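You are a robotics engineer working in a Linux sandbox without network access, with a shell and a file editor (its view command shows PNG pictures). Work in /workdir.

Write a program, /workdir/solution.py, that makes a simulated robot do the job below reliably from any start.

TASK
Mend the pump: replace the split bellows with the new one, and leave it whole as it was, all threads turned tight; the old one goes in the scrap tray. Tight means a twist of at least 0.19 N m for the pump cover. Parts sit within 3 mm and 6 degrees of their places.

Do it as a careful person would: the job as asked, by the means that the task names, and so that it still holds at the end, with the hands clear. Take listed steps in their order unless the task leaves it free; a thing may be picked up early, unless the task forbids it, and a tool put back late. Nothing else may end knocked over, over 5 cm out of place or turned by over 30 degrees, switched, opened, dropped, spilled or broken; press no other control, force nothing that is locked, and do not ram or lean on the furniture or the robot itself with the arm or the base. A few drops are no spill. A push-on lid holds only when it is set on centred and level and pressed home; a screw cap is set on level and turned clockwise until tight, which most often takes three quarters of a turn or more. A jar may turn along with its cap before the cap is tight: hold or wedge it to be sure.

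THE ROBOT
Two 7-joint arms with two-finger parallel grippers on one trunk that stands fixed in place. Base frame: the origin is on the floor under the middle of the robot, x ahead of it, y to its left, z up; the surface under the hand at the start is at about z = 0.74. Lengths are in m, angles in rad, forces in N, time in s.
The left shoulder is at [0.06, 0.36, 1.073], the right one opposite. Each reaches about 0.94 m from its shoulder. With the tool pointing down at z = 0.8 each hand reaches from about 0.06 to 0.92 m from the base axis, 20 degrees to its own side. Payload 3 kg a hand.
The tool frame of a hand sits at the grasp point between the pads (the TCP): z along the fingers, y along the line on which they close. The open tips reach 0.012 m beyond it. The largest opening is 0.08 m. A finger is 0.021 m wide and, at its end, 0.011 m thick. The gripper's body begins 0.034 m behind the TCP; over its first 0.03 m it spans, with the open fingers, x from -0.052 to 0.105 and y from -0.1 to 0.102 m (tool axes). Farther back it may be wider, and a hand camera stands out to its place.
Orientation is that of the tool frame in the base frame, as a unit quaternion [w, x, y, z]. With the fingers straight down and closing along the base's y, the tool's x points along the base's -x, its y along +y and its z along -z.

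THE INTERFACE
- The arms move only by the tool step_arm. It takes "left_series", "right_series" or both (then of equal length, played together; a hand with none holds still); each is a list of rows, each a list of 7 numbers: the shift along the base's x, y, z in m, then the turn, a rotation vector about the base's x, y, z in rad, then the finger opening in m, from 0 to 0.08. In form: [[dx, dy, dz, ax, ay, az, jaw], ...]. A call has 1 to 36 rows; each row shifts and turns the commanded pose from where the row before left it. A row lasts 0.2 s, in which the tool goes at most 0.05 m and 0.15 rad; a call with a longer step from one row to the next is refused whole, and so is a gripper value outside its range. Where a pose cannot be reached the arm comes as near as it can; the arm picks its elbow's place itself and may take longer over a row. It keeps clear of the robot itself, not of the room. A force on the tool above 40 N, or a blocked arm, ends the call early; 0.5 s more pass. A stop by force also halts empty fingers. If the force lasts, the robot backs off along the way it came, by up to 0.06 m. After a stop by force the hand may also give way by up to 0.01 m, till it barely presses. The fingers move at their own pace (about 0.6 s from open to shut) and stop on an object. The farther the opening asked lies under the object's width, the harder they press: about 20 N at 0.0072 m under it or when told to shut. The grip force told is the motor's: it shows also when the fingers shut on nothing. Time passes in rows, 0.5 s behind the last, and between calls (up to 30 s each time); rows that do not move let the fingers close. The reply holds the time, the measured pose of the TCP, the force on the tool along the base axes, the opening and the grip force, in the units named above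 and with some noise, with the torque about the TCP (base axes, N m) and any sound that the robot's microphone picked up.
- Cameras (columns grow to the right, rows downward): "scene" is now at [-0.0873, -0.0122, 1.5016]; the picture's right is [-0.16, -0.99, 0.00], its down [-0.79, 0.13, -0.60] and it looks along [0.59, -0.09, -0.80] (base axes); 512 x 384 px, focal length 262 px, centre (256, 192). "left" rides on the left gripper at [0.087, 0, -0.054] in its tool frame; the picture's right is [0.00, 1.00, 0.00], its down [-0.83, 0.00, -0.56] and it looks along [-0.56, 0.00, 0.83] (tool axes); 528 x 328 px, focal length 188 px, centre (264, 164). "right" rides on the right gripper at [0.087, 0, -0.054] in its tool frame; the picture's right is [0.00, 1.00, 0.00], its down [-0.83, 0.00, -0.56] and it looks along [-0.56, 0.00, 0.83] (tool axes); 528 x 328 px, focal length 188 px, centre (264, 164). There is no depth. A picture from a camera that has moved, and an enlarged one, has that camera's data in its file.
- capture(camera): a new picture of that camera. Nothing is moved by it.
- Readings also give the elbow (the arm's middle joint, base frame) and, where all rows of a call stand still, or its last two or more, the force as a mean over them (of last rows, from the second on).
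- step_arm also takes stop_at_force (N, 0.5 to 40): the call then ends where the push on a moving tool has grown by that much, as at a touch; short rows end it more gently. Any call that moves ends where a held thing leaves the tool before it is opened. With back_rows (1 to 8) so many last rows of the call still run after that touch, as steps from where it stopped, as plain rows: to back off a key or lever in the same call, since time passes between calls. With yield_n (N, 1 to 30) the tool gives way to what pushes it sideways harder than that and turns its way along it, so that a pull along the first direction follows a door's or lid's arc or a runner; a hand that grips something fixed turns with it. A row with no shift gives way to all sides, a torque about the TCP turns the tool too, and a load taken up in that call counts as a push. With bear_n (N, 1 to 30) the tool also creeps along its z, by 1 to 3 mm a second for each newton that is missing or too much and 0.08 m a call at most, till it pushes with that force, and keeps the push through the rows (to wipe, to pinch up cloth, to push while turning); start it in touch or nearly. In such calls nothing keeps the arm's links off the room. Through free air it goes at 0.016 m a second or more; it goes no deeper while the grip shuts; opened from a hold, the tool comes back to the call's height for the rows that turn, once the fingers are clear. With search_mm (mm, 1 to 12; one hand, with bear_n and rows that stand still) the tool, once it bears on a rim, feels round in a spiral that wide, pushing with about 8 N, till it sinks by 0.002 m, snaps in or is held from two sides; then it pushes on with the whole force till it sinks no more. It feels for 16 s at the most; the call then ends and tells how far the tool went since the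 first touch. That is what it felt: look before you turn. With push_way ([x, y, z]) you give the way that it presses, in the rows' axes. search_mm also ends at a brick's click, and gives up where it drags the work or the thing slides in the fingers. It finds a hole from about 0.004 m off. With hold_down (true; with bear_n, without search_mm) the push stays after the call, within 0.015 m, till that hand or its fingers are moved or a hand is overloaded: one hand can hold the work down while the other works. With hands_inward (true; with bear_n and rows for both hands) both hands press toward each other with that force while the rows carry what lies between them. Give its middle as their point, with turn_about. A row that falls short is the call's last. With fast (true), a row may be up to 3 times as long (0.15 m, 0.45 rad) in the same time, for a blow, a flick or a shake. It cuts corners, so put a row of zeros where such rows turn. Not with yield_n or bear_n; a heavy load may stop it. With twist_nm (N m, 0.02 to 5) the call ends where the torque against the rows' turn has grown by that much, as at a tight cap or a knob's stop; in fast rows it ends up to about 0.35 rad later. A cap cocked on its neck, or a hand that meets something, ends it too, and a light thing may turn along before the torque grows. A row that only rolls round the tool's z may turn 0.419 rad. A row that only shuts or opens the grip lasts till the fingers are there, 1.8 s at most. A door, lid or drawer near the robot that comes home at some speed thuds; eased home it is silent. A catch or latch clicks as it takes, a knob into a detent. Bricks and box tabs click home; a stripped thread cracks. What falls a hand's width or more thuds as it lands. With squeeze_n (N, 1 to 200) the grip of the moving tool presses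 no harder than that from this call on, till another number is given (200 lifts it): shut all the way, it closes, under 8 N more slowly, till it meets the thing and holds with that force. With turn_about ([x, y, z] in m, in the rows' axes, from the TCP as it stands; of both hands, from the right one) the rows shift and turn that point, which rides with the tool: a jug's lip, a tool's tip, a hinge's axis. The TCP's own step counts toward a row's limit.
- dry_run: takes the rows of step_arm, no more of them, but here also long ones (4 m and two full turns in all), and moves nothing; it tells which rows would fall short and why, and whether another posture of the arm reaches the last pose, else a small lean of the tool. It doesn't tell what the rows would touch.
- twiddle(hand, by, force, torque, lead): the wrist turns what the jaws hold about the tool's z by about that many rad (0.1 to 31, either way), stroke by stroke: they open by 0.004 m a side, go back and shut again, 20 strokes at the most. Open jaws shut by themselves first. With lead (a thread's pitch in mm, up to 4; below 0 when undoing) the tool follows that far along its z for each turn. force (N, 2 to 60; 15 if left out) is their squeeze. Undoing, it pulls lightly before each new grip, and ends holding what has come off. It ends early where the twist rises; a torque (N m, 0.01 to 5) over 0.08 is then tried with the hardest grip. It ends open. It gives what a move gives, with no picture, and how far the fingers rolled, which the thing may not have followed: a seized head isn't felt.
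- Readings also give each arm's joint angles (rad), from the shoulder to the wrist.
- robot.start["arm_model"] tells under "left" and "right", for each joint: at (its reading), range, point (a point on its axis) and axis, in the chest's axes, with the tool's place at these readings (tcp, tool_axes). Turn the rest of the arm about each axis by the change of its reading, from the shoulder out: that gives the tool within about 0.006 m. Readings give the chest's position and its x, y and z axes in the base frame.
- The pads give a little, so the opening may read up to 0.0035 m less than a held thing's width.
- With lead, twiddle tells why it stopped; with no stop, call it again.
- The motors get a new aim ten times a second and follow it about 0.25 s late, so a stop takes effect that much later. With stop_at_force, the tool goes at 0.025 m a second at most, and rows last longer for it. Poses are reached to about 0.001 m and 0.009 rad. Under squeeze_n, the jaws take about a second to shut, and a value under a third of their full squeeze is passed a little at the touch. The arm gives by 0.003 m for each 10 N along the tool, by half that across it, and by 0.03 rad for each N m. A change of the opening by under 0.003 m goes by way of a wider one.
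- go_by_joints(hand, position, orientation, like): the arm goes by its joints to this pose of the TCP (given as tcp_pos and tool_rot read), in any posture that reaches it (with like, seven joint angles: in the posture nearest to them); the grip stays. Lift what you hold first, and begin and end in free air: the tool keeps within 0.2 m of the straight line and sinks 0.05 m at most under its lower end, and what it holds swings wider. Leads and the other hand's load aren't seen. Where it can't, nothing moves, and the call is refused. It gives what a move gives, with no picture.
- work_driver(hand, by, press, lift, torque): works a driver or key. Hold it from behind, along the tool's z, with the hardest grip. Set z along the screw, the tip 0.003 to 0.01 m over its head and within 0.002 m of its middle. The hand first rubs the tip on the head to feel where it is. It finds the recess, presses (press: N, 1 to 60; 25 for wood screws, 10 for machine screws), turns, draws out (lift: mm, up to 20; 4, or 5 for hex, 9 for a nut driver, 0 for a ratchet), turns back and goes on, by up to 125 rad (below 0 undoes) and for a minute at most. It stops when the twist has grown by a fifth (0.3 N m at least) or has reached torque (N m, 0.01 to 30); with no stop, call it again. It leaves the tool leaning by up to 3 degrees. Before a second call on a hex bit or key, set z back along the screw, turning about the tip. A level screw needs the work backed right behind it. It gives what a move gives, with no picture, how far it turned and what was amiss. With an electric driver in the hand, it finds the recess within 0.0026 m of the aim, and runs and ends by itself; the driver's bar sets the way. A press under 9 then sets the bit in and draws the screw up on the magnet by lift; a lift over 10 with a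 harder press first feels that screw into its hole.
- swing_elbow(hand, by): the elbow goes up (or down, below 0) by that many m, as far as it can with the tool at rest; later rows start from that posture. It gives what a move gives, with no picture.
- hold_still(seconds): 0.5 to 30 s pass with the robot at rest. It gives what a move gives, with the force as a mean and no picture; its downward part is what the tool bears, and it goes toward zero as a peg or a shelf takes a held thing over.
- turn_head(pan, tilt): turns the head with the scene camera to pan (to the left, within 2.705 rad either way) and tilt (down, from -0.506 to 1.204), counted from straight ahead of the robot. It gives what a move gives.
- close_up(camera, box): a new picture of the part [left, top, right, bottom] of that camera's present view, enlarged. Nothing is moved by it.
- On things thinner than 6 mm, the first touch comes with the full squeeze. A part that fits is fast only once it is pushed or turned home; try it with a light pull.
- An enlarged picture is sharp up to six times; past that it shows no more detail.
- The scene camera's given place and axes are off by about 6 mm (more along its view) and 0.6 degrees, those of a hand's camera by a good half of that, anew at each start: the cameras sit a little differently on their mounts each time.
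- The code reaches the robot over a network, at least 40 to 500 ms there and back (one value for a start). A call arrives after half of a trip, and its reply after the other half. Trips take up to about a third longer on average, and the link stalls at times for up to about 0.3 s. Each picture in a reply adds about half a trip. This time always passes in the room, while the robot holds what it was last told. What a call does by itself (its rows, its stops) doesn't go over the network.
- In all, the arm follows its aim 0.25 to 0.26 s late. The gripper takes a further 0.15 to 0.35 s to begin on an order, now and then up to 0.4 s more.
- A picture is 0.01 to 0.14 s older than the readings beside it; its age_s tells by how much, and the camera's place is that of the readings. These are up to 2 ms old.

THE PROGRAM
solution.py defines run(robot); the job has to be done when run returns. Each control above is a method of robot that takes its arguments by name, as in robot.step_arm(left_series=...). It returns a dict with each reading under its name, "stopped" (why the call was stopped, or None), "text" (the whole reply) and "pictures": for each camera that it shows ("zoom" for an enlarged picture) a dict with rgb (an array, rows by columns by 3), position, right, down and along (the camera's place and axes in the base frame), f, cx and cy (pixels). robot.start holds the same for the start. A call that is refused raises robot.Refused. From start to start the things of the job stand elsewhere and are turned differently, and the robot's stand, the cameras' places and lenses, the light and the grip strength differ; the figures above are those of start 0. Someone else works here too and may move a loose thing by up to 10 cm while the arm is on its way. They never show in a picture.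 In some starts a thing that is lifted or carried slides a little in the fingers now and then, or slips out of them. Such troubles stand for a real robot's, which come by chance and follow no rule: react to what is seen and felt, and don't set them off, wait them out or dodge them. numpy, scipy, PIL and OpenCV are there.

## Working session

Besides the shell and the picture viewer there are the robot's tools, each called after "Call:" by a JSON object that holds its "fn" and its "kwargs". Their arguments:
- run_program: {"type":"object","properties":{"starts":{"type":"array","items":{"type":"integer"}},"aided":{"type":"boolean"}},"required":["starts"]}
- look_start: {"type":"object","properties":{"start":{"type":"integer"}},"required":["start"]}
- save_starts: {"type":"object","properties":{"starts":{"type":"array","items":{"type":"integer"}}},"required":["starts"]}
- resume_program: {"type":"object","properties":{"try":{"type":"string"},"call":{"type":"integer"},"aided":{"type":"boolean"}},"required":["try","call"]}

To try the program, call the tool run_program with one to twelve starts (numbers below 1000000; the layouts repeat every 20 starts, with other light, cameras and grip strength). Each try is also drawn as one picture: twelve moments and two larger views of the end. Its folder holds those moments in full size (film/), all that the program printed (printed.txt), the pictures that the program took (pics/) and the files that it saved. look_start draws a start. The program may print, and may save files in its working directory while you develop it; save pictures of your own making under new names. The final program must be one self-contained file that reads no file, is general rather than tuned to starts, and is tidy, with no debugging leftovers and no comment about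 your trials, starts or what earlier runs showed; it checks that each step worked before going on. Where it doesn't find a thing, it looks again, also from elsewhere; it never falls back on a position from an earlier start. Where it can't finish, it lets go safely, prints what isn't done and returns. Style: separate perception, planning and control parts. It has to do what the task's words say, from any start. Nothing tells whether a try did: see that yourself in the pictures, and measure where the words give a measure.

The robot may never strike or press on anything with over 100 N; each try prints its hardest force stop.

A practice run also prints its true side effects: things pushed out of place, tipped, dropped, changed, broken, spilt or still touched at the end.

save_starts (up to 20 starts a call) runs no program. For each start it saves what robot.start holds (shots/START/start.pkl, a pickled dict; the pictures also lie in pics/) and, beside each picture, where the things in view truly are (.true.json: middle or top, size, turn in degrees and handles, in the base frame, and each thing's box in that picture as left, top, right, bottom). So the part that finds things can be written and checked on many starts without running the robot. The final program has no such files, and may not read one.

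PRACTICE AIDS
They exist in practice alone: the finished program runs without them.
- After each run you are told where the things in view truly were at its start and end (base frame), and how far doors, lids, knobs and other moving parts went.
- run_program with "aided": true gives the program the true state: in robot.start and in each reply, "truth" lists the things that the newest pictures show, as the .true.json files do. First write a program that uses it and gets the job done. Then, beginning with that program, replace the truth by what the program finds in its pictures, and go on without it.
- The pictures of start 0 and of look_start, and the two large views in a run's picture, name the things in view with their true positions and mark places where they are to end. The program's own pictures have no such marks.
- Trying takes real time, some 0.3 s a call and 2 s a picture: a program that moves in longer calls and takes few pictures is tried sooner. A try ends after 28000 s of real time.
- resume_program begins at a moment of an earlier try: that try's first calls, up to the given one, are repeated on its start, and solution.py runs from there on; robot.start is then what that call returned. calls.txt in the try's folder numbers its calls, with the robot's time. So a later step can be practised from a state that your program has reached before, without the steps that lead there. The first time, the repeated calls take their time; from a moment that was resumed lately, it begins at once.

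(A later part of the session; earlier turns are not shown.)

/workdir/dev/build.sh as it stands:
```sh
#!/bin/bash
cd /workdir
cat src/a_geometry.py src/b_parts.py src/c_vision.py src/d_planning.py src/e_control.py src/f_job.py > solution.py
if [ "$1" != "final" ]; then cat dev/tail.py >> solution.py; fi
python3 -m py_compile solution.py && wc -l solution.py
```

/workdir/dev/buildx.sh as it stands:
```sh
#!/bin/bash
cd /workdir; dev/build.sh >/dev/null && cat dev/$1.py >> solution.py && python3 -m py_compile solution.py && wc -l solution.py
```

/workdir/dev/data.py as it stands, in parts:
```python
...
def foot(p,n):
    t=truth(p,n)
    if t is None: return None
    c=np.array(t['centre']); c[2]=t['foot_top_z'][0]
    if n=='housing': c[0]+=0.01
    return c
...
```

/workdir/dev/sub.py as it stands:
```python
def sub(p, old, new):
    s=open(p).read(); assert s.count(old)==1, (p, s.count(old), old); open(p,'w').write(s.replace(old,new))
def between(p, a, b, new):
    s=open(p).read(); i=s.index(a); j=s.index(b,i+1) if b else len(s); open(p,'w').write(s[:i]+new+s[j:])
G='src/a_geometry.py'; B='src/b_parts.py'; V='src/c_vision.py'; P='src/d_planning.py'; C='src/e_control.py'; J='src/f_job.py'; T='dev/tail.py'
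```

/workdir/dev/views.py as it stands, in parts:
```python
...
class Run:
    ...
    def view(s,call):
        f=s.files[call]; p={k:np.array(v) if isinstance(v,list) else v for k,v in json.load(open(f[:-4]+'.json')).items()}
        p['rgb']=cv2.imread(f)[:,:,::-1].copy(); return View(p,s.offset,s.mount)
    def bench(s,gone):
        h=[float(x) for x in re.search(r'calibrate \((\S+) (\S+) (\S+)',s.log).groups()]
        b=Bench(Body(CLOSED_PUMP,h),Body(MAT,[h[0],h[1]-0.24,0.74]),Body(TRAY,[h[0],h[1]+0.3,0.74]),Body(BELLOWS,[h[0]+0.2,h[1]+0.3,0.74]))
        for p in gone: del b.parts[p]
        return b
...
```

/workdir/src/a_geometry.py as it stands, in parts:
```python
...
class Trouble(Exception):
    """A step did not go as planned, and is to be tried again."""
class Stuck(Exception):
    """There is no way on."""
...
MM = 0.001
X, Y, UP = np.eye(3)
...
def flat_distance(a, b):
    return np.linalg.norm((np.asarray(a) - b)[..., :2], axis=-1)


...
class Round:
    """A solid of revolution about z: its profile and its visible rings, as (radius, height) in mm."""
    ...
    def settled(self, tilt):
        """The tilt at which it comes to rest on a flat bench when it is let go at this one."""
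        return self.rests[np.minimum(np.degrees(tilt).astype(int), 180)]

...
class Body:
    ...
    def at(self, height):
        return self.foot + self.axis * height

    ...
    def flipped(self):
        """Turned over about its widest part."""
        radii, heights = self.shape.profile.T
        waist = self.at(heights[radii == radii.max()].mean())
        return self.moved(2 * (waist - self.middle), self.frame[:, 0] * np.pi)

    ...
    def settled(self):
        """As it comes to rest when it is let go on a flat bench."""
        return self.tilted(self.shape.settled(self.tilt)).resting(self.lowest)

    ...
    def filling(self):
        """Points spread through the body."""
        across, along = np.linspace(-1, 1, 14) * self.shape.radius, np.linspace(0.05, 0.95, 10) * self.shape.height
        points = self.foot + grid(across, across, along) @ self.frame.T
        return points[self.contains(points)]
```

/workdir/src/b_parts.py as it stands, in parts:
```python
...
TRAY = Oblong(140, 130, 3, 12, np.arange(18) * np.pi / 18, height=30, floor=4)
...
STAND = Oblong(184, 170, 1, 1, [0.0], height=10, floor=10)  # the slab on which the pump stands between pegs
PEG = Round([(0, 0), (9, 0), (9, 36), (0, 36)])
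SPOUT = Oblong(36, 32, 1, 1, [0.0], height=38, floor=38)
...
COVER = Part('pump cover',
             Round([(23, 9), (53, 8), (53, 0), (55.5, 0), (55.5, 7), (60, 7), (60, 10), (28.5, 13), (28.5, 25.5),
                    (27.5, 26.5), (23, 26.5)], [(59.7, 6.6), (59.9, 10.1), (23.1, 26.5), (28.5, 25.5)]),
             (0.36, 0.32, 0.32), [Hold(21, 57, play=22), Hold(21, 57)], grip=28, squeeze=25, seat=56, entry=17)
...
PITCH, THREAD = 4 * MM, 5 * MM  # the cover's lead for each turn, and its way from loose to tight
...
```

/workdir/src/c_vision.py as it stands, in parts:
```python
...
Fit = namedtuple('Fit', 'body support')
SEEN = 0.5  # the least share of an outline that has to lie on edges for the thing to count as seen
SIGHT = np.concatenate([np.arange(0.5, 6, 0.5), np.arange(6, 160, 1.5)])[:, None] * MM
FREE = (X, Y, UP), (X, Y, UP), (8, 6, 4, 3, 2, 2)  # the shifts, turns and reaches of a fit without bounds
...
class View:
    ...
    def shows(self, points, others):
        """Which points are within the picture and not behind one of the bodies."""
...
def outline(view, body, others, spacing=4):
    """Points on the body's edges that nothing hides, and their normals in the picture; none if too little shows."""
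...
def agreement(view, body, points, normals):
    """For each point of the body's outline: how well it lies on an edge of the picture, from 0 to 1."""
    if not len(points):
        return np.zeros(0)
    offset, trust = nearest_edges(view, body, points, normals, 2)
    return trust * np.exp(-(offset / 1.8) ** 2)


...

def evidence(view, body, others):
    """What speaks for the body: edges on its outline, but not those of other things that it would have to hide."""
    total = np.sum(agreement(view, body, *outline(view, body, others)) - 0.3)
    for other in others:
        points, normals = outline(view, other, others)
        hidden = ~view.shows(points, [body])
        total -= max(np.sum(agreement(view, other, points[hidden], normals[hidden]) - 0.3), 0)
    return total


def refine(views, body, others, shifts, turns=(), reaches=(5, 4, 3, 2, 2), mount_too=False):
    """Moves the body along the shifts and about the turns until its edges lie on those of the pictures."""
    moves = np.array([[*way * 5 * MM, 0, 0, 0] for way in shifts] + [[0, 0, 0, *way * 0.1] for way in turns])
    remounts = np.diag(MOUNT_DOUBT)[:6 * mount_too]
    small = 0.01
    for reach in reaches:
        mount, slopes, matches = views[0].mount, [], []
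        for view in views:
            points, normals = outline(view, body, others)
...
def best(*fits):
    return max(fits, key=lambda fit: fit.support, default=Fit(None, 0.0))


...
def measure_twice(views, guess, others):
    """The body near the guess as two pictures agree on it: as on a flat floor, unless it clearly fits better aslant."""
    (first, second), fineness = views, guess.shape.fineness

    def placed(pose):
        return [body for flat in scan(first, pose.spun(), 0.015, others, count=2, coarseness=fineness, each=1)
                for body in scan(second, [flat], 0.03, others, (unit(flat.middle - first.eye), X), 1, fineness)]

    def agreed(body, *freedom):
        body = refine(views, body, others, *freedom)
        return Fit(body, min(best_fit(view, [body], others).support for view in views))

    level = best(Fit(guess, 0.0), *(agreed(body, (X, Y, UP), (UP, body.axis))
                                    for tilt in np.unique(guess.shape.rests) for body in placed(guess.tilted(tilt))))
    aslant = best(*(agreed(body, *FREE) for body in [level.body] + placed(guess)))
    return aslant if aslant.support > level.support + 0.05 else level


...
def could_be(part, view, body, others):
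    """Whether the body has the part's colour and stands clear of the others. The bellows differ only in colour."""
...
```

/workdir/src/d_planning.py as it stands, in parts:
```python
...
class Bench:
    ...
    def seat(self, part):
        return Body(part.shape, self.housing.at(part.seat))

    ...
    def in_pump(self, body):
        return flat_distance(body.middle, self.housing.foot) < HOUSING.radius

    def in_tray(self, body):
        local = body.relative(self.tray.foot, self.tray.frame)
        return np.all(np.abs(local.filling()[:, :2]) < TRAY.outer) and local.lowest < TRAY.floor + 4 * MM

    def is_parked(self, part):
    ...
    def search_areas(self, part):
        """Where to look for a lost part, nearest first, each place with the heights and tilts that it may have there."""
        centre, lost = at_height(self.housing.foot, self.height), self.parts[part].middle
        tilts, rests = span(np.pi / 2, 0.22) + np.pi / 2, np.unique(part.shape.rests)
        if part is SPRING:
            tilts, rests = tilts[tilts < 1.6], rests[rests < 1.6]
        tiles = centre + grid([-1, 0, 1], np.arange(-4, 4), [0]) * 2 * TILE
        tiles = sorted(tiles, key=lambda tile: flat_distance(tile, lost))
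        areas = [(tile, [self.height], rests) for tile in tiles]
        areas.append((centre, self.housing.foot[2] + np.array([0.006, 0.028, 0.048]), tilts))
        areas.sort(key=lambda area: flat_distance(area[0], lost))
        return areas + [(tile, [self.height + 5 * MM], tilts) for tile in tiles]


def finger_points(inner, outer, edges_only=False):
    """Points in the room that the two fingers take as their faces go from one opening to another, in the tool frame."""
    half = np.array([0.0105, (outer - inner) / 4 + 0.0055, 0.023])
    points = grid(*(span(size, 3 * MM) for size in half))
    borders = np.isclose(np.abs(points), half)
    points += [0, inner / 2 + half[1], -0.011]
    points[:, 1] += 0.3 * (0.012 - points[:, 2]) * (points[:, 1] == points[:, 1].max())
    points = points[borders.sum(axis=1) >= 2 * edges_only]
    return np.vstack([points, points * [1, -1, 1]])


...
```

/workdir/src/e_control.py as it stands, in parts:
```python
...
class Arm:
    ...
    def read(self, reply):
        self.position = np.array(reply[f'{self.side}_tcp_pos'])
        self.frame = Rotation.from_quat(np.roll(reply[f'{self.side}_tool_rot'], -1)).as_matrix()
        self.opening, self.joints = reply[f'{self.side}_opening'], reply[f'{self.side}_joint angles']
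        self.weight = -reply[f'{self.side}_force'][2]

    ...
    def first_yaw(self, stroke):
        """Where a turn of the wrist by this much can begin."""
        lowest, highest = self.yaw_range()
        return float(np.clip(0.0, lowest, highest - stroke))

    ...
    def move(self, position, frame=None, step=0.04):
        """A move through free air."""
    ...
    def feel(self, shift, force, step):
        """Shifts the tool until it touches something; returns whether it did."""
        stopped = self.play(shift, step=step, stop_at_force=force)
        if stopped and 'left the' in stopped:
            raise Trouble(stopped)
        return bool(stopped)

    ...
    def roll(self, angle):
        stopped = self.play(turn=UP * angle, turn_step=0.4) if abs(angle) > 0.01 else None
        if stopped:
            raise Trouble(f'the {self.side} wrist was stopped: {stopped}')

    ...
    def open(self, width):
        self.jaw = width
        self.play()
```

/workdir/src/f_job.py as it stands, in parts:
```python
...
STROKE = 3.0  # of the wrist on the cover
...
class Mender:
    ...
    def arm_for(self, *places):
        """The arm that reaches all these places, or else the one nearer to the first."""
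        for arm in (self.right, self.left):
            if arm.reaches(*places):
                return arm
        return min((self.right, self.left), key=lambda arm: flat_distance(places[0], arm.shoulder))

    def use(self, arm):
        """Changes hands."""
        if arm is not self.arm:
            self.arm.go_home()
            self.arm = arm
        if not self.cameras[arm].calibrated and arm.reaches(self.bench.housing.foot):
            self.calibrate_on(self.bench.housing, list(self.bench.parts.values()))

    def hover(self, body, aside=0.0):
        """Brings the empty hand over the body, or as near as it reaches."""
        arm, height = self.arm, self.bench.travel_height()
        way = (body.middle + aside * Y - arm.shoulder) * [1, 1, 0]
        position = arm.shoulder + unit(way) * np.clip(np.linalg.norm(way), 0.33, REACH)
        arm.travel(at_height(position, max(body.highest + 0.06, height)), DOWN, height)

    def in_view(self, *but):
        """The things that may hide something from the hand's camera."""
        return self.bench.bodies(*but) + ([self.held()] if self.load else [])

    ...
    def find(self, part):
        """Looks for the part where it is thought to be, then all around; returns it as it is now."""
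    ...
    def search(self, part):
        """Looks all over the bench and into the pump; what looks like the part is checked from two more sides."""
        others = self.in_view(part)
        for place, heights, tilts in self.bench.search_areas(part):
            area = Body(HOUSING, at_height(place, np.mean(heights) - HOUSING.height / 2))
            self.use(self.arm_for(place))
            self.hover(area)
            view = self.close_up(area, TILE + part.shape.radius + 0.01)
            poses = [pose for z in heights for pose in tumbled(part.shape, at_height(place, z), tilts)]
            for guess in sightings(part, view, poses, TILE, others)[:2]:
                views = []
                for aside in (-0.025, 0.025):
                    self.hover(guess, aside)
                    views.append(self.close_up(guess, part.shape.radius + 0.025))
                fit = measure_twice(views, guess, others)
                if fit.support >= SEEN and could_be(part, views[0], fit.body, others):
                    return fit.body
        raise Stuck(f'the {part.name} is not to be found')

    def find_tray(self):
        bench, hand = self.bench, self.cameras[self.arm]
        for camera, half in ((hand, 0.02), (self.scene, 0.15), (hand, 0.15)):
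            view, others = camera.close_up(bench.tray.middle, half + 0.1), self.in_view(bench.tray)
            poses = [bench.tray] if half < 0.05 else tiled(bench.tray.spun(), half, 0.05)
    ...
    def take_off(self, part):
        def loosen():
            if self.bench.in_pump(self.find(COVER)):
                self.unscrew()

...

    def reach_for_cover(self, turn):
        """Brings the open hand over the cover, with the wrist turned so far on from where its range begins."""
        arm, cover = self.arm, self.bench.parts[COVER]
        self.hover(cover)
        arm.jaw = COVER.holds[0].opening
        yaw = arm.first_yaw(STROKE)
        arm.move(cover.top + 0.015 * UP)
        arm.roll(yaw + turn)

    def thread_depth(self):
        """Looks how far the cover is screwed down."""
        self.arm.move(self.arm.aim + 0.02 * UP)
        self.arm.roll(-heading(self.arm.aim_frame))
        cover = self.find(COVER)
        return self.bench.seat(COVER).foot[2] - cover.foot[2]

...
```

```bash
cd /workdir; cat > /tmp/p.py <<'EOF'
exec(open('/workdir/dev/sub.py').read())
sub(B,"PEG = Round([(0, 0), (9, 0), (9, 36), (0, 36)])","PEG = Round([(0, 0), (9, 0), (9, 36), (0, 36)], [(9, 35)])")
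EOF
python3 /tmp/p.py; python3 /tmp/t3.py
```

```text
031_start10 70 pump cover ('truth', [0.641, -0.159, 0.788], 45)
   guess (0.6295 -0.0705 0.7983 t166) -39 own 99 0.53 48:0.87 2:0.45 76:0.40 103:0.57 15:0.06
   guess (0.6381 -0.0722 0.7986 t10) -8 own 99 0.49 74:0.40 71:0.59 5:0.31
   guess (0.6392 -0.0757 0.8052 t8) 0 own 164 0.47 3:0.99 28:0.39 91:0.55 22:0.17
   twice (0.6335 -0.0666 0.7908 t168) [1, -11] ['own 126 0.55 19:0.98 114:0.26 102:0.48', 'own 131 0.54 13:0.89 119:0.36 116:0.54']
   twice (0.6350 -0.0692 0.8026 t8) [12, -2] ['own 206 0.42 114:0.26 147:0.38 58:0.21', 'own 198 0.45 2:0.00 119:0.36 148:0.47 67:0.12']
031_start10 87 pump cover ('truth', [0.643, -0.168, 0.787], 42)
   guess (0.6356 -0.0712 0.8077 t2) 33 own 180 0.59 72:0.43 103:0.37 50:0.33
   guess (0.6367 -0.0708 0.8034 t6) 17 own 149 0.55 72:0.43 103:0.37 30:0.41
   guess (0.6350 -0.0708 0.8094 t7) 17 own 194 0.49 55:0.31 4:0.12 70:0.42 103:0.37 72:0.35
   twice (0.6350 -0.0712 0.7987 t178) [-6, 8] ['own 111 0.43 88:0.54 4:0.18 111:0.27 140:0.25', 'own 123 0.68 82:0.44 4:0.26 108:0.45 138:0.38']
   twice (0.6349 -0.0714 0.8088 t1) [29, 38] ['own 272 0.42 2:0.40 111:0.27 140:0.25 89:0.34', 'own 276 0.54 108:0.45 138:0.38 95:0.29']
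031_start11 69 pump cover ('truth', [0.504, -0.355, 0.753], 0)
   guess (0.4351 -0.0675 0.8065 t1) -28 own 121 0.57 78:0.40 102:0.71 42:0.55
   guess (0.4352 -0.0674 0.8072 t3) -15 own 172 0.57 80:0.41 102:0.71 43:0.54
   guess (0.4350 -0.0675 0.8066 t1) -29 own 122 0.56 80:0.41 102:0.71 42:0.55
   twice (0.4338 -0.0676 0.8030 t180) [-36, -37] ['own 156 0.49 115:0.41 3:0.06 139:0.68', 'own 139 0.54 116:0.50 6:0.07 138:0.65']
   twice (0.4337 -0.0666 0.8104 t1) [-39, -19] ['own 283 0.48 3:0.06 139:0.68 127:0.60', 'own 269 0.53 3:0.17 2:0.00 138:0.65 117:0.58']
031_start12 72 pump cover ('truth', [0.563, -0.228, 0.779], 30)
   guess (0.5308 -0.1169 0.8021 t175) -32 own 105 0.68 133:0.54 4:0.12 3:0.69 84:0.39 103:0.54 16:0.72
   guess (0.5295 -0.1213 0.7959 t171) -28 own 69 0.58 43:0.66 1:0.49 84:0.39 103:0.54
   guess (0.5410 -0.1200 0.7993 t7) 1 own 122 0.52 42:0.43 92:0.50 7:0.43
   twice (0.5286 -0.1193 0.8123 t0) [45, -2] ['own 367 0.57 257:0.38 2:0.00 1:0.00 114:0.38 149:0.42 128:0.35', 'own 365 0.58 255:0.49 1:0.04 1:0.32 114:0.38 148:0.49 129:0.44']
   twice (0.5285 -0.1194 0.8030 t179) [-14, -82] ['own 166 0.65 229:0.48 2:0.00 1:0.00 114:0.38 149:0.42 39:0.44', 'own 165 0.65 257:0.65 1:0.04 1:0.32 114:0.38 148:0.49 39:0.62']
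031_start11 164 pump cover ('truth', [0.504, -0.355, 0.753], 0)
   guess (0.5008 -0.3521 0.7456 t176) 36 own 119 0.60
   guess (0.5013 -0.3563 0.7526 t5) 55 own 213 0.56
   twice (0.5042 -0.3546 0.7543 t0) [174, 176] ['own 365 0.78', 'own 359 0.79']
   twice (0.5040 -0.3546 0.7451 t179) [94, 92] ['own 226 0.72', 'own 223 0.71']
031_start11 370 split bellows ('truth', [0.441, 0.097, 0.78], 20)
   guess (0.4455 0.0922 0.7645 t153) 54 own 176 0.60
   guess (0.4419 0.0903 0.7655 t154) 57 own 210 0.57
   guess (0.4422 0.0908 0.7641 t162) 46 own 223 0.51
   twice (0.4466 0.0916 0.7619 t150) [66, 25] ['own 275 0.54', 'own 157 0.46']
   twice (0.4388 0.0933 0.7768 t27) [35, 0] ['own 636 0.35', 'own 469 0.30']
031_start11 413 new bellows ('truth', [0.468, -0.033, 0.831], 0)
   guess (0.4678 -0.0333 0.8165 t180) 87 own 202 0.73 67:0.02 5:0.03
   guess (0.4810 -0.0231 0.8070 t140) 26 own 146 0.48 60:0.03 5:0.03
   twice (0.4682 -0.0333 0.8325 t0) [313, 297] ['own 730 0.73 114:0.06', 'own 735 0.70 19:0.00']
   twice (0.4682 -0.0333 0.8166 t180) [145, 151] ['own 361 0.70 114:0.06', 'own 363 0.72 19:0.00']
031_start11 319 pressure plate ('truth', [0.38, -0.337, 0.747], 0)
   guess (0.3801 -0.3372 0.7480 t0) 140 own 226 0.92
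   guess (0.3802 -0.3362 0.7448 t167) 41 own 130 0.61
   guess (0.4907 -0.3378 0.7485 t174) -4 own 37 0.53 38:0.62
   twice (0.3801 -0.3369 0.7487 t0) [203, 184] ['own 348 0.88 1:0.23', 'own 345 0.83']
   twice (0.3801 -0.3370 0.7409 t179) [88, 78] ['own 184 0.78 2:0.25', 'own 184 0.73']
031_start11 192 pump button ('truth', [0.502, -0.19, 0.752], 0)
   guess (0.4090 -0.0601 0.8160 t138) -30 own 117 0.59 42:0.60 154:0.57 84:0.41 57:0.32
   guess (0.4086 -0.0787 0.8167 t140) -33 own 113 0.59 40:0.64 140:0.60 84:0.41 57:0.32
   guess (0.4096 -0.0792 0.8174 t134) -32 own 119 0.58 38:0.63 143:0.60 84:0.41 57:0.32
   twice (0.4302 -0.0706 0.7847 t173) [8, 14] ['own 146 0.36 3:0.40 27:0.34', 'own 149 0.40 3:0.28 18:0.21']
   twice (0.4313 -0.0738 0.8049 t11) [-63, -39] ['own 335 0.25 59:0.69 149:0.42 70:0.39 35:0.17', 'own 322 0.23 59:0.55 142:0.31 71:0.32 40:0.24']
```

```bash
cd /workdir; cat > /tmp/p.py <<'EOF'
exec(open('/workdir/dev/sub.py').read())
between(V,'def evidence(view, body, others):','def refine(','''def seen_through(view, body, others):
    """What speaks against the body: edges of other things that it would hide, as a share of its own outline."""
    total = 0.0
    for other in others:
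        points, normals = outline(view, other, others)
        hidden = ~view.shows(points, [body])
        total += max(np.sum(agreement(view, other, points[hidden], normals[hidden]) - CHANCE), 0)
    return total / max(len(outline(view, body, others)[0]), 1)


''')
sub(V,"""SIGHT = np""","""SURE, CHANCE = 0.62, 0.3  # the share that leaves no doubt, and one that is reached by chance
SIGHT = np""")
sub(V,"""    return aslant if aslant.support > level.support + 0.05 else level
""","""    fit = aslant if aslant.support > level.support + 0.05 else level
    body, support = max(fit, agreed(fit.body.flipped(), *FREE),
                        key=lambda fit: (fit.support - CHANCE) * len(outline(first, fit.body, others)[0]))
    return Fit(body, support - max(seen_through(view, body, others) for view in views))
""")
sub(J,"""        others = self.in_view(part)
        for place, heights""","""        others, likeliest = self.in_view(part), Fit(None, SEEN)
        for place, heights""")
sub(J,"""                if fit.support >= SEEN and could_be(part, views[0], fit.body, others):
                    return fit.body
        raise Stuck(f'the {part.name} is not to be found')
""","""                if fit.support >= SEEN and could_be(part, views[0], fit.body, others):
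                    likeliest = best(fit, likeliest)
                if likeliest.support >= SURE:
                    return likeliest.body
        if likeliest.body is None:
            raise Stuck(f'the {part.name} is not to be found')
        return likeliest.body
""")
EOF
python3 /tmp/p.py; sed -n '/def between/,$p' dev/sub.py; grep -h "measure_twice" -A1 runs/02[2-9]*/log.txt runs/030*/log.txt | grep -B1 -E "> search" | grep -v "^--" | cut -c1-160 | paste - - | sed 's/colour.*search//' | cut -c1-200
```

```text
def between(p, a, b, new):
    s=open(p).read(); i=s.index(a); j=s.index(b,i+1) if b else len(s); open(p,'w').write(s[:i]+new+s[j:])
G='src/a_geometry.py'; B='src/b_parts.py'; V='src/c_vision.py'; P='src/d_planning.py'; C='src/e_control.py'; J='src/f_job.py'; T='dev/tail.py'
[145 335]    measure_twice (0.5864 -0.2081 0.7407 tilt 1.5) sup 0.64  ([0.5866, -0.2082, 0.7507], 'tilt 1', ('truth', [0.587, -0.209, 0.75], 0))
[178 511]    measure_twice (0.6310 -0.1712 0.7556 tilt 114.9) sup 0.73  ([0.631, -0.1843, 0.7495], 'tilt 115', ('truth', [0.631, -0.184, 0.749], 115))
[236 652]    measure_twice (0.5854 -0.2960 0.7451 tilt 55.6) sup 0.65  ([0.5886, -0.3075, 0.7533], 'tilt 56', ('truth', [0.588, -0.308, 0.754], 55))
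[449 1062]    measure_twice (0.6144 -0.1104 0.7951 tilt 90.9) sup 0.51  ([0.6171, -0.1008, 0.7949], 'tilt 91', ('truth', [0.617, -0.1, 0.795], 90))
[122 246]    measure_twice (0.5289 -0.0579 0.7887 tilt 28.4) sup 0.53  ([0.5242, -0.058, 0.7975], 'tilt 28', ('truth', [0.52, -0.059, 0.798], 0))
[144 260]    measure_twice (0.5924 -0.2058 0.7402 tilt 0.0) sup 0.69  ([0.5924, -0.2058, 0.7502], 'tilt 0', ('truth', [0.592, -0.206, 0.75], 0))
[211 456]    measure_twice (0.6373 -0.3672 0.7565 tilt 115.0) sup 0.68  ([0.6284, -0.3768, 0.7503], 'tilt 115', ('truth', [0.628, -0.377, 0.749], 115))
[122 244]    measure_twice (0.5160 -0.0678 0.8092 tilt 170.0) sup 0.67  ([0.5164, -0.0661, 0.7994], 'tilt 170', ('truth', [0.516, -0.066, 0.797], 10))
[130 232]    measure_twice (0.5905 -0.2020 0.7412 tilt 0.0) sup 0.68  ([0.5905, -0.202, 0.7512], 'tilt 0', ('truth', [0.591, -0.203, 0.75], 0))
[169 336]    measure_twice (0.6314 -0.1605 0.7560 tilt 115.0) sup 0.73  ([0.6314, -0.1737, 0.7499], 'tilt 115', ('truth', [0.631, -0.174, 0.749], 115))
[227 433]    measure_twice (0.5924 -0.3056 0.7568 tilt 115.0) sup 0.66  ([0.5898, -0.3185, 0.7507], 'tilt 115', ('truth', [0.59, -0.319, 0.749], 115))
[469 843]    measure_twice (0.6197 -0.1195 0.7950 tilt 90.0) sup 0.50  ([0.6216, -0.1097, 0.795], 'tilt 90', ('truth', [0.622, -0.109, 0.795], 90))
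[122 239]    measure_twice (0.5149 -0.0684 0.8092 tilt 163.9) sup 0.71  ([0.5154, -0.0656, 0.7996], 'tilt 164', ('truth', [0.516, -0.066, 0.798], 16))
```

```bash
cd /workdir; cat > /tmp/p.py <<'EOF'
exec(open('/workdir/dev/sub.py').read())
sub(J,"""            raise Stuck(f'the {part.name} is not to be found')
        return likeliest.body
""","""            raise Stuck(f'the {part.name} is not to be found')
        self.use(self.arm_for(likeliest.body.middle))
        self.hover(likeliest.body)
        return likeliest.body
""")
between(P,"        tiles = sorted(tiles, key","\n\ndef finger_points","""        areas = [(centre, self.housing.foot[2] + np.array([0.006, 0.028, 0.048]), tilts)]
        areas += [(tile, [self.height], rests) for tile in tiles]
        areas += [(tile, [self.height + 5 * MM], tilts) for tile in tiles]
        return sorted(areas, key=lambda area: flat_distance(area[0], lost) + 0.2 * (area[2] is tilts) / len(area[1]))
""")
sub(P,"""        return np.all(np.abs(local.filling()[:, :2]) < TRAY.outer) and local.lowest < TRAY.floor + 4 * MM
""","""        return (np.all(np.abs(local.filling()[:, :2]) < TRAY.outer) and local.lowest < TRAY.floor + 4 * MM
                and abs(body.settled().tilt - body.tilt) < 0.2)

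    def on_thread(self, cover):
        return np.linalg.norm(cover.foot - self.seat(COVER).foot) < THREAD + 4 * MM and cover.tilt < 0.2
""")
sub(J,"""            if self.bench.in_pump(self.find(COVER)):
""","""            if self.bench.on_thread(self.find(COVER)):
""")
between(J,"    def reach_for_cover","    def thread_depth",'''    def reach_for_cover(self, turn):
        """Brings the open fingers beside the cover's collar, with the wrist so far on from where its range begins."""
        arm, cover = self.arm, self.find(COVER)
        if not self.bench.on_thread(cover):
            raise Trouble('the cover is not on the housing')
        arm.jaw = COVER.holds[0].opening
        yaw = arm.first_yaw(STROKE)
        arm.move(cover.top + 0.02 * UP)
        arm.roll(yaw + turn)
        if arm.feel(cover.at(COVER.grip + 3 * MM) - arm.aim, 6, 0.005):
            raise Trouble('the fingers touched something on the way to the cover')

''')
EOF
python3 /tmp/p.py; echo "1.0 bellows cover" > dev/drop.cfg; dev/buildx.sh x_drop
```

```text
1691 solution.py
```

Call:
{"fn": "run_program", "kwargs": {"starts": [10,11,12], "aided": true}}

```text
start 10: the program ran to its end; ended at 612 s after 473 calls; force stops 0; side effects: none; picture: runs/032_start10/film.png
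truly, at the start (base frame, m): new bellows middle [0.745, 0.129, 0.763], turned 73.0 degrees; pump button middle [0.63, -0.07, 0.818], turned -90.0 degrees; pump cover middle [0.63, -0.07, 0.814], turned -90.0 degrees; scrap tray top [0.547, 0.102, 0.744], turned -168.0 degrees; scrap tray middle [0.547, 0.102, 0.755], turned -168.0 degrees; pump lid housing middle [0.62, -0.07, 0.779], turned -90.0 degrees
truly, at the end (base frame, m): new bellows middle [0.745, 0.129, 0.763], turned 73.0 degrees; pressure plate middle [0.629, -0.071, 0.792], turned -90.0 degrees; pump button middle [0.63, -0.072, 0.818], turned -94.0 degrees; pump cover middle [0.66, -0.152, 0.789], turned 170.0 degrees; scrap tray top [0.547, 0.102, 0.744], turned -168.0 degrees; spare stopper middle [0.6, -0.6, 0.755], turned 90.0 degrees; cream spares box left inner wall middle [0.607, -0.722, 0.741], turned to 0.0 degrees (shut 90.0, open 0.0); cream spares box left wall top middle [0.607, -0.754, 0.741], turned to 0.0 degrees (shut 90.0, open 0.0); cream spares box left front ear middle [0.524, -0.797, 0.741], turned to -0.0 degrees (shut 90.0, open 0.0)
truly, parts that move: cream spares box left inner wall turns from 90 (shut) to 0 (open) degrees: 0 at the start, 0 to 0 on the way, 0 at the end; cream spares box left wall top turns from 90 (shut) to 0 (open) degrees: 0 at the start, 0 to 0 on the way, 0 at the end; cream spares box left front ear turns from 90 (shut) to 0 (open) degrees: -0 at the start, -0 to -0 on the way, -0 at the end; cream spares box left back ear turns from 90 (shut) to 0 (open) degrees: 0 at the start, 0 to 0 on the way, 0 at the end; cream spares box left outer wall turns from 90 (shut) to 0 (open) degrees: -0 at the start, -0 to -0 on the way, -0 at the end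; cream spares box left lid wing turns from 90 (shut) to 0 (open) degrees: 0 at the start, 0 to 0 on the way, 0 at the end
Once more: the pump cover could not be taken up.
Once more: the pump cover could not be taken up.
Once more: injected drop of the pump cover.
Once more: the pump cover is not before the fingers.
Once more: the pump cover is not before the fingers.
Once more: the pump cover is not before the fingers.
Once more: the pump cover is not before the fingers.
Once more: the pump cover is not before the fingers.
Gave up: the pump cover is not before the fingers. Not done: take the pump cover off; take the pump button off; take the valve spring off; take the vent valve off; take the pressure plate off; put the split bellows in the scrap tray; put the new bellows in; put the pressure plate in; put the vent valve in; put the valve spring in; put the pump button in; put the pump cover in; screw the cover tight; see that the split bellows still lies in the tray.

start 11: the program ran to its end; ended at 874 s after 385 calls; force stops 0; side effects: none; picture: runs/032_start11/film.png
truly, at the start (base frame, m): new bellows middle [0.582, 0.073, 0.763], turned 86.0 degrees; pump button middle [0.43, -0.07, 0.818], turned -90.0 degrees; pump cover middle [0.43, -0.07, 0.814], turned -90.0 degrees; scrap tray top [0.441, 0.125, 0.744], turned -84.0 degrees; scrap tray middle [0.441, 0.125, 0.755], turned -84.0 degrees; pump lid housing middle [0.42, -0.07, 0.779], turned -90.0 degrees; leaflet middle [0.794, -0.103, 0.873], turned -99.0 degrees
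truly, at the end (base frame, m): new bellows middle [0.582, 0.073, 0.763], turned 86.0 degrees; pressure plate middle [0.369, -0.388, 0.747], turned -89.0 degrees; vent valve middle [0.428, -0.249, 0.754], turned -89.0 degrees; valve spring middle [0.368, -0.279, 0.75], turned -88.0 degrees; pump button middle [0.539, -0.228, 0.752], turned -89.0 degrees; pump cover middle [0.503, -0.344, 0.753], turned 65.0 degrees; split bellows middle [0.453, 0.035, 0.782], turned 82.0 degrees; scrap tray top [0.441, 0.125, 0.744], turned -84.0 degrees; spare stopper middle [0.4, -0.6, 0.755], turned 90.0 degrees; cream spares box left inner wall middle [0.407, -0.722, 0.741], turned to 0.0 degrees (shut 90.0, open 0.0); cream spares box left wall top middle [0.407, -0.754, 0.741], turned to 0.0 degrees (shut 90.0, open 0.0); cream spares box left outer wall middle [0.407, -0.787, 0.741], turned to -0.0 degrees (shut 90.0, open 0.0); cream spares box left back ear middle [0.489, -0.797, 0.741], turned to 0.0 degrees (shut 90.0, open 0.0); cream spares box left front ear middle [0.324, -0.797, 0.741], turned to -0.0 degrees (shut 90.0, open 0.0)
truly, parts that move: cream spares box left inner wall turns from 90 (shut) to 0 (open) degrees: 0 at the start, 0 to 0 on the way, 0 at the end; cream spares box left outer wall turns from 90 (shut) to 0 (open) degrees: -0 at the start, -0 to -0 on the way, -0 at the end; cream spares box left back ear turns from 90 (shut) to 0 (open) degrees: 0 at the start, 0 to 0 on the way, 0 at the end; cream spares box left front ear turns from 90 (shut) to 0 (open) degrees: -0 at the start, -0 to -0 on the way, -0 at the end; cream spares box left lid wing turns from 90 (shut) to 0 (open) degrees: 0 at the start, 0 to 0 on the way, 0 at the end; cream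 spares box front wall turns from 90 (shut) to 0 (open) degrees: 0 at the start, 0 to 0 on the way, 0 at the end; cream spares box back wall turns from 90 (shut) to 0 (open) degrees: -0 at the start, -0 to -0 on the way, -0 at the end; cream spares box lid turns from 90 (shut) to 0 (open) degrees: -0 at the start, -0 to -0 on the way, -0 at the end
Once more: injected drop of the pump cover.
Once more: injected drop of the split bellows.
Once more: the right arm does not reach [0.299 0.321 0.94 ].
Once more: the right arm does not reach [0.3   0.322 0.961].
Once more: the right arm does not reach [0.3   0.322 0.961].
Once more: the right arm does not reach [0.3   0.322 0.961].
Once more: the right arm does not reach [0.3   0.322 0.961].
Once more: the right arm does not reach [0.3   0.322 0.961].
Once more: the right arm does not reach [0.3   0.322 0.961].
Gave up: the right arm does not reach [0.3   0.322 0.961]. Not done: put the split bellows in the scrap tray; put the new bellows in; put the pressure plate in; put the vent valve in; put the valve spring in; put the pump button in; put the pump cover in; screw the cover tight; see that the split bellows still lies in the tray.
The hand could not be cleared as planned: the right arm does not reach [0.3   0.322 0.961].

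start 12: the program ran to its end; ended at 1226 s after 550 calls; force stops 0; side effects: none; picture: runs/032_start12/film.png
truly, at the start (base frame, m): new bellows middle [0.628, 0.131, 0.763], turned -11.0 degrees; pump button middle [0.53, -0.12, 0.818], turned -90.0 degrees; pump cover middle [0.53, -0.12, 0.814], turned -90.0 degrees; scrap tray top [0.46, 0.112, 0.744], turned -87.0 degrees; pump lid housing middle [0.52, -0.12, 0.779], turned -90.0 degrees; scrap tray middle [0.46, 0.112, 0.755], turned -87.0 degrees; leaflet middle [0.831, -0.102, 0.873], turned -90.0 degrees
truly, at the end (base frame, m): new bellows middle [0.542, 0.035, 0.778], turned 32.0 degrees; pressure plate middle [0.479, -0.429, 0.747], turned -89.0 degrees; vent valve middle [0.539, -0.319, 0.754], turned -89.0 degrees; valve spring middle [0.468, -0.329, 0.75], turned -89.0 degrees; pump button middle [0.629, -0.289, 0.752], turned -89.0 degrees; pump cover middle [0.624, -0.411, 0.753], turned 63.0 degrees; split bellows middle [0.461, 0.113, 0.767], turned -47.0 degrees; scrap tray top [0.46, 0.112, 0.744], turned -87.0 degrees; spare stopper middle [0.5, -0.65, 0.755], turned 90.0 degrees; cream spares box left inner wall middle [0.507, -0.772, 0.741], turned to 0.0 degrees (shut 90.0, open 0.0); cream spares box left wall top middle [0.507, -0.804, 0.741], turned to 0.0 degrees (shut 90.0, open 0.0)
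truly, parts that move: cream spares box left inner wall turns from 90 (shut) to 0 (open) degrees: 0 at the start, 0 to 0 on the way, 0 at the end; cream spares box left back ear turns from 90 (shut) to 0 (open) degrees: 0 at the start, 0 to 0 on the way, 0 at the end; cream spares box left outer wall turns from 90 (shut) to 0 (open) degrees: -0 at the start, -0 to -0 on the way, -0 at the end; cream spares box left lid wing turns from 90 (shut) to 0 (open) degrees: 0 at the start, 0 to 0 on the way, 0 at the end; cream spares box left front ear turns from 90 (shut) to 0 (open) degrees: -0 at the start, -0 to -0 on the way, -0 at the end; cream spares box lid turns from 90 (shut) to 0 (open) degrees: -0 at the start, -0 to -0 on the way, -0 at the end; cream spares box back wall turns from 90 (shut) to 0 (open) degrees: -0 at the start, -0 to -0 on the way, -0 at the end; cream spares box tuck flap turns from 90 (shut) to 0 (open) degrees: -0 at the start, -0 to -0 on the way, -0 at the end
Once more: injected drop of the pump cover.
Once more: injected drop of the pump cover.
Once more: injected drop of the split bellows.
Once more: injected drop of the split bellows.
Once more: injected drop of the new bellows.
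Gave up: the new bellows is not to be found. Not done: put the new bellows in; put the pressure plate in; put the vent valve in; put the valve spring in; put the pump button in; put the pump cover in; screw the cover tight; see that the split bellows still lies in the tray.
```

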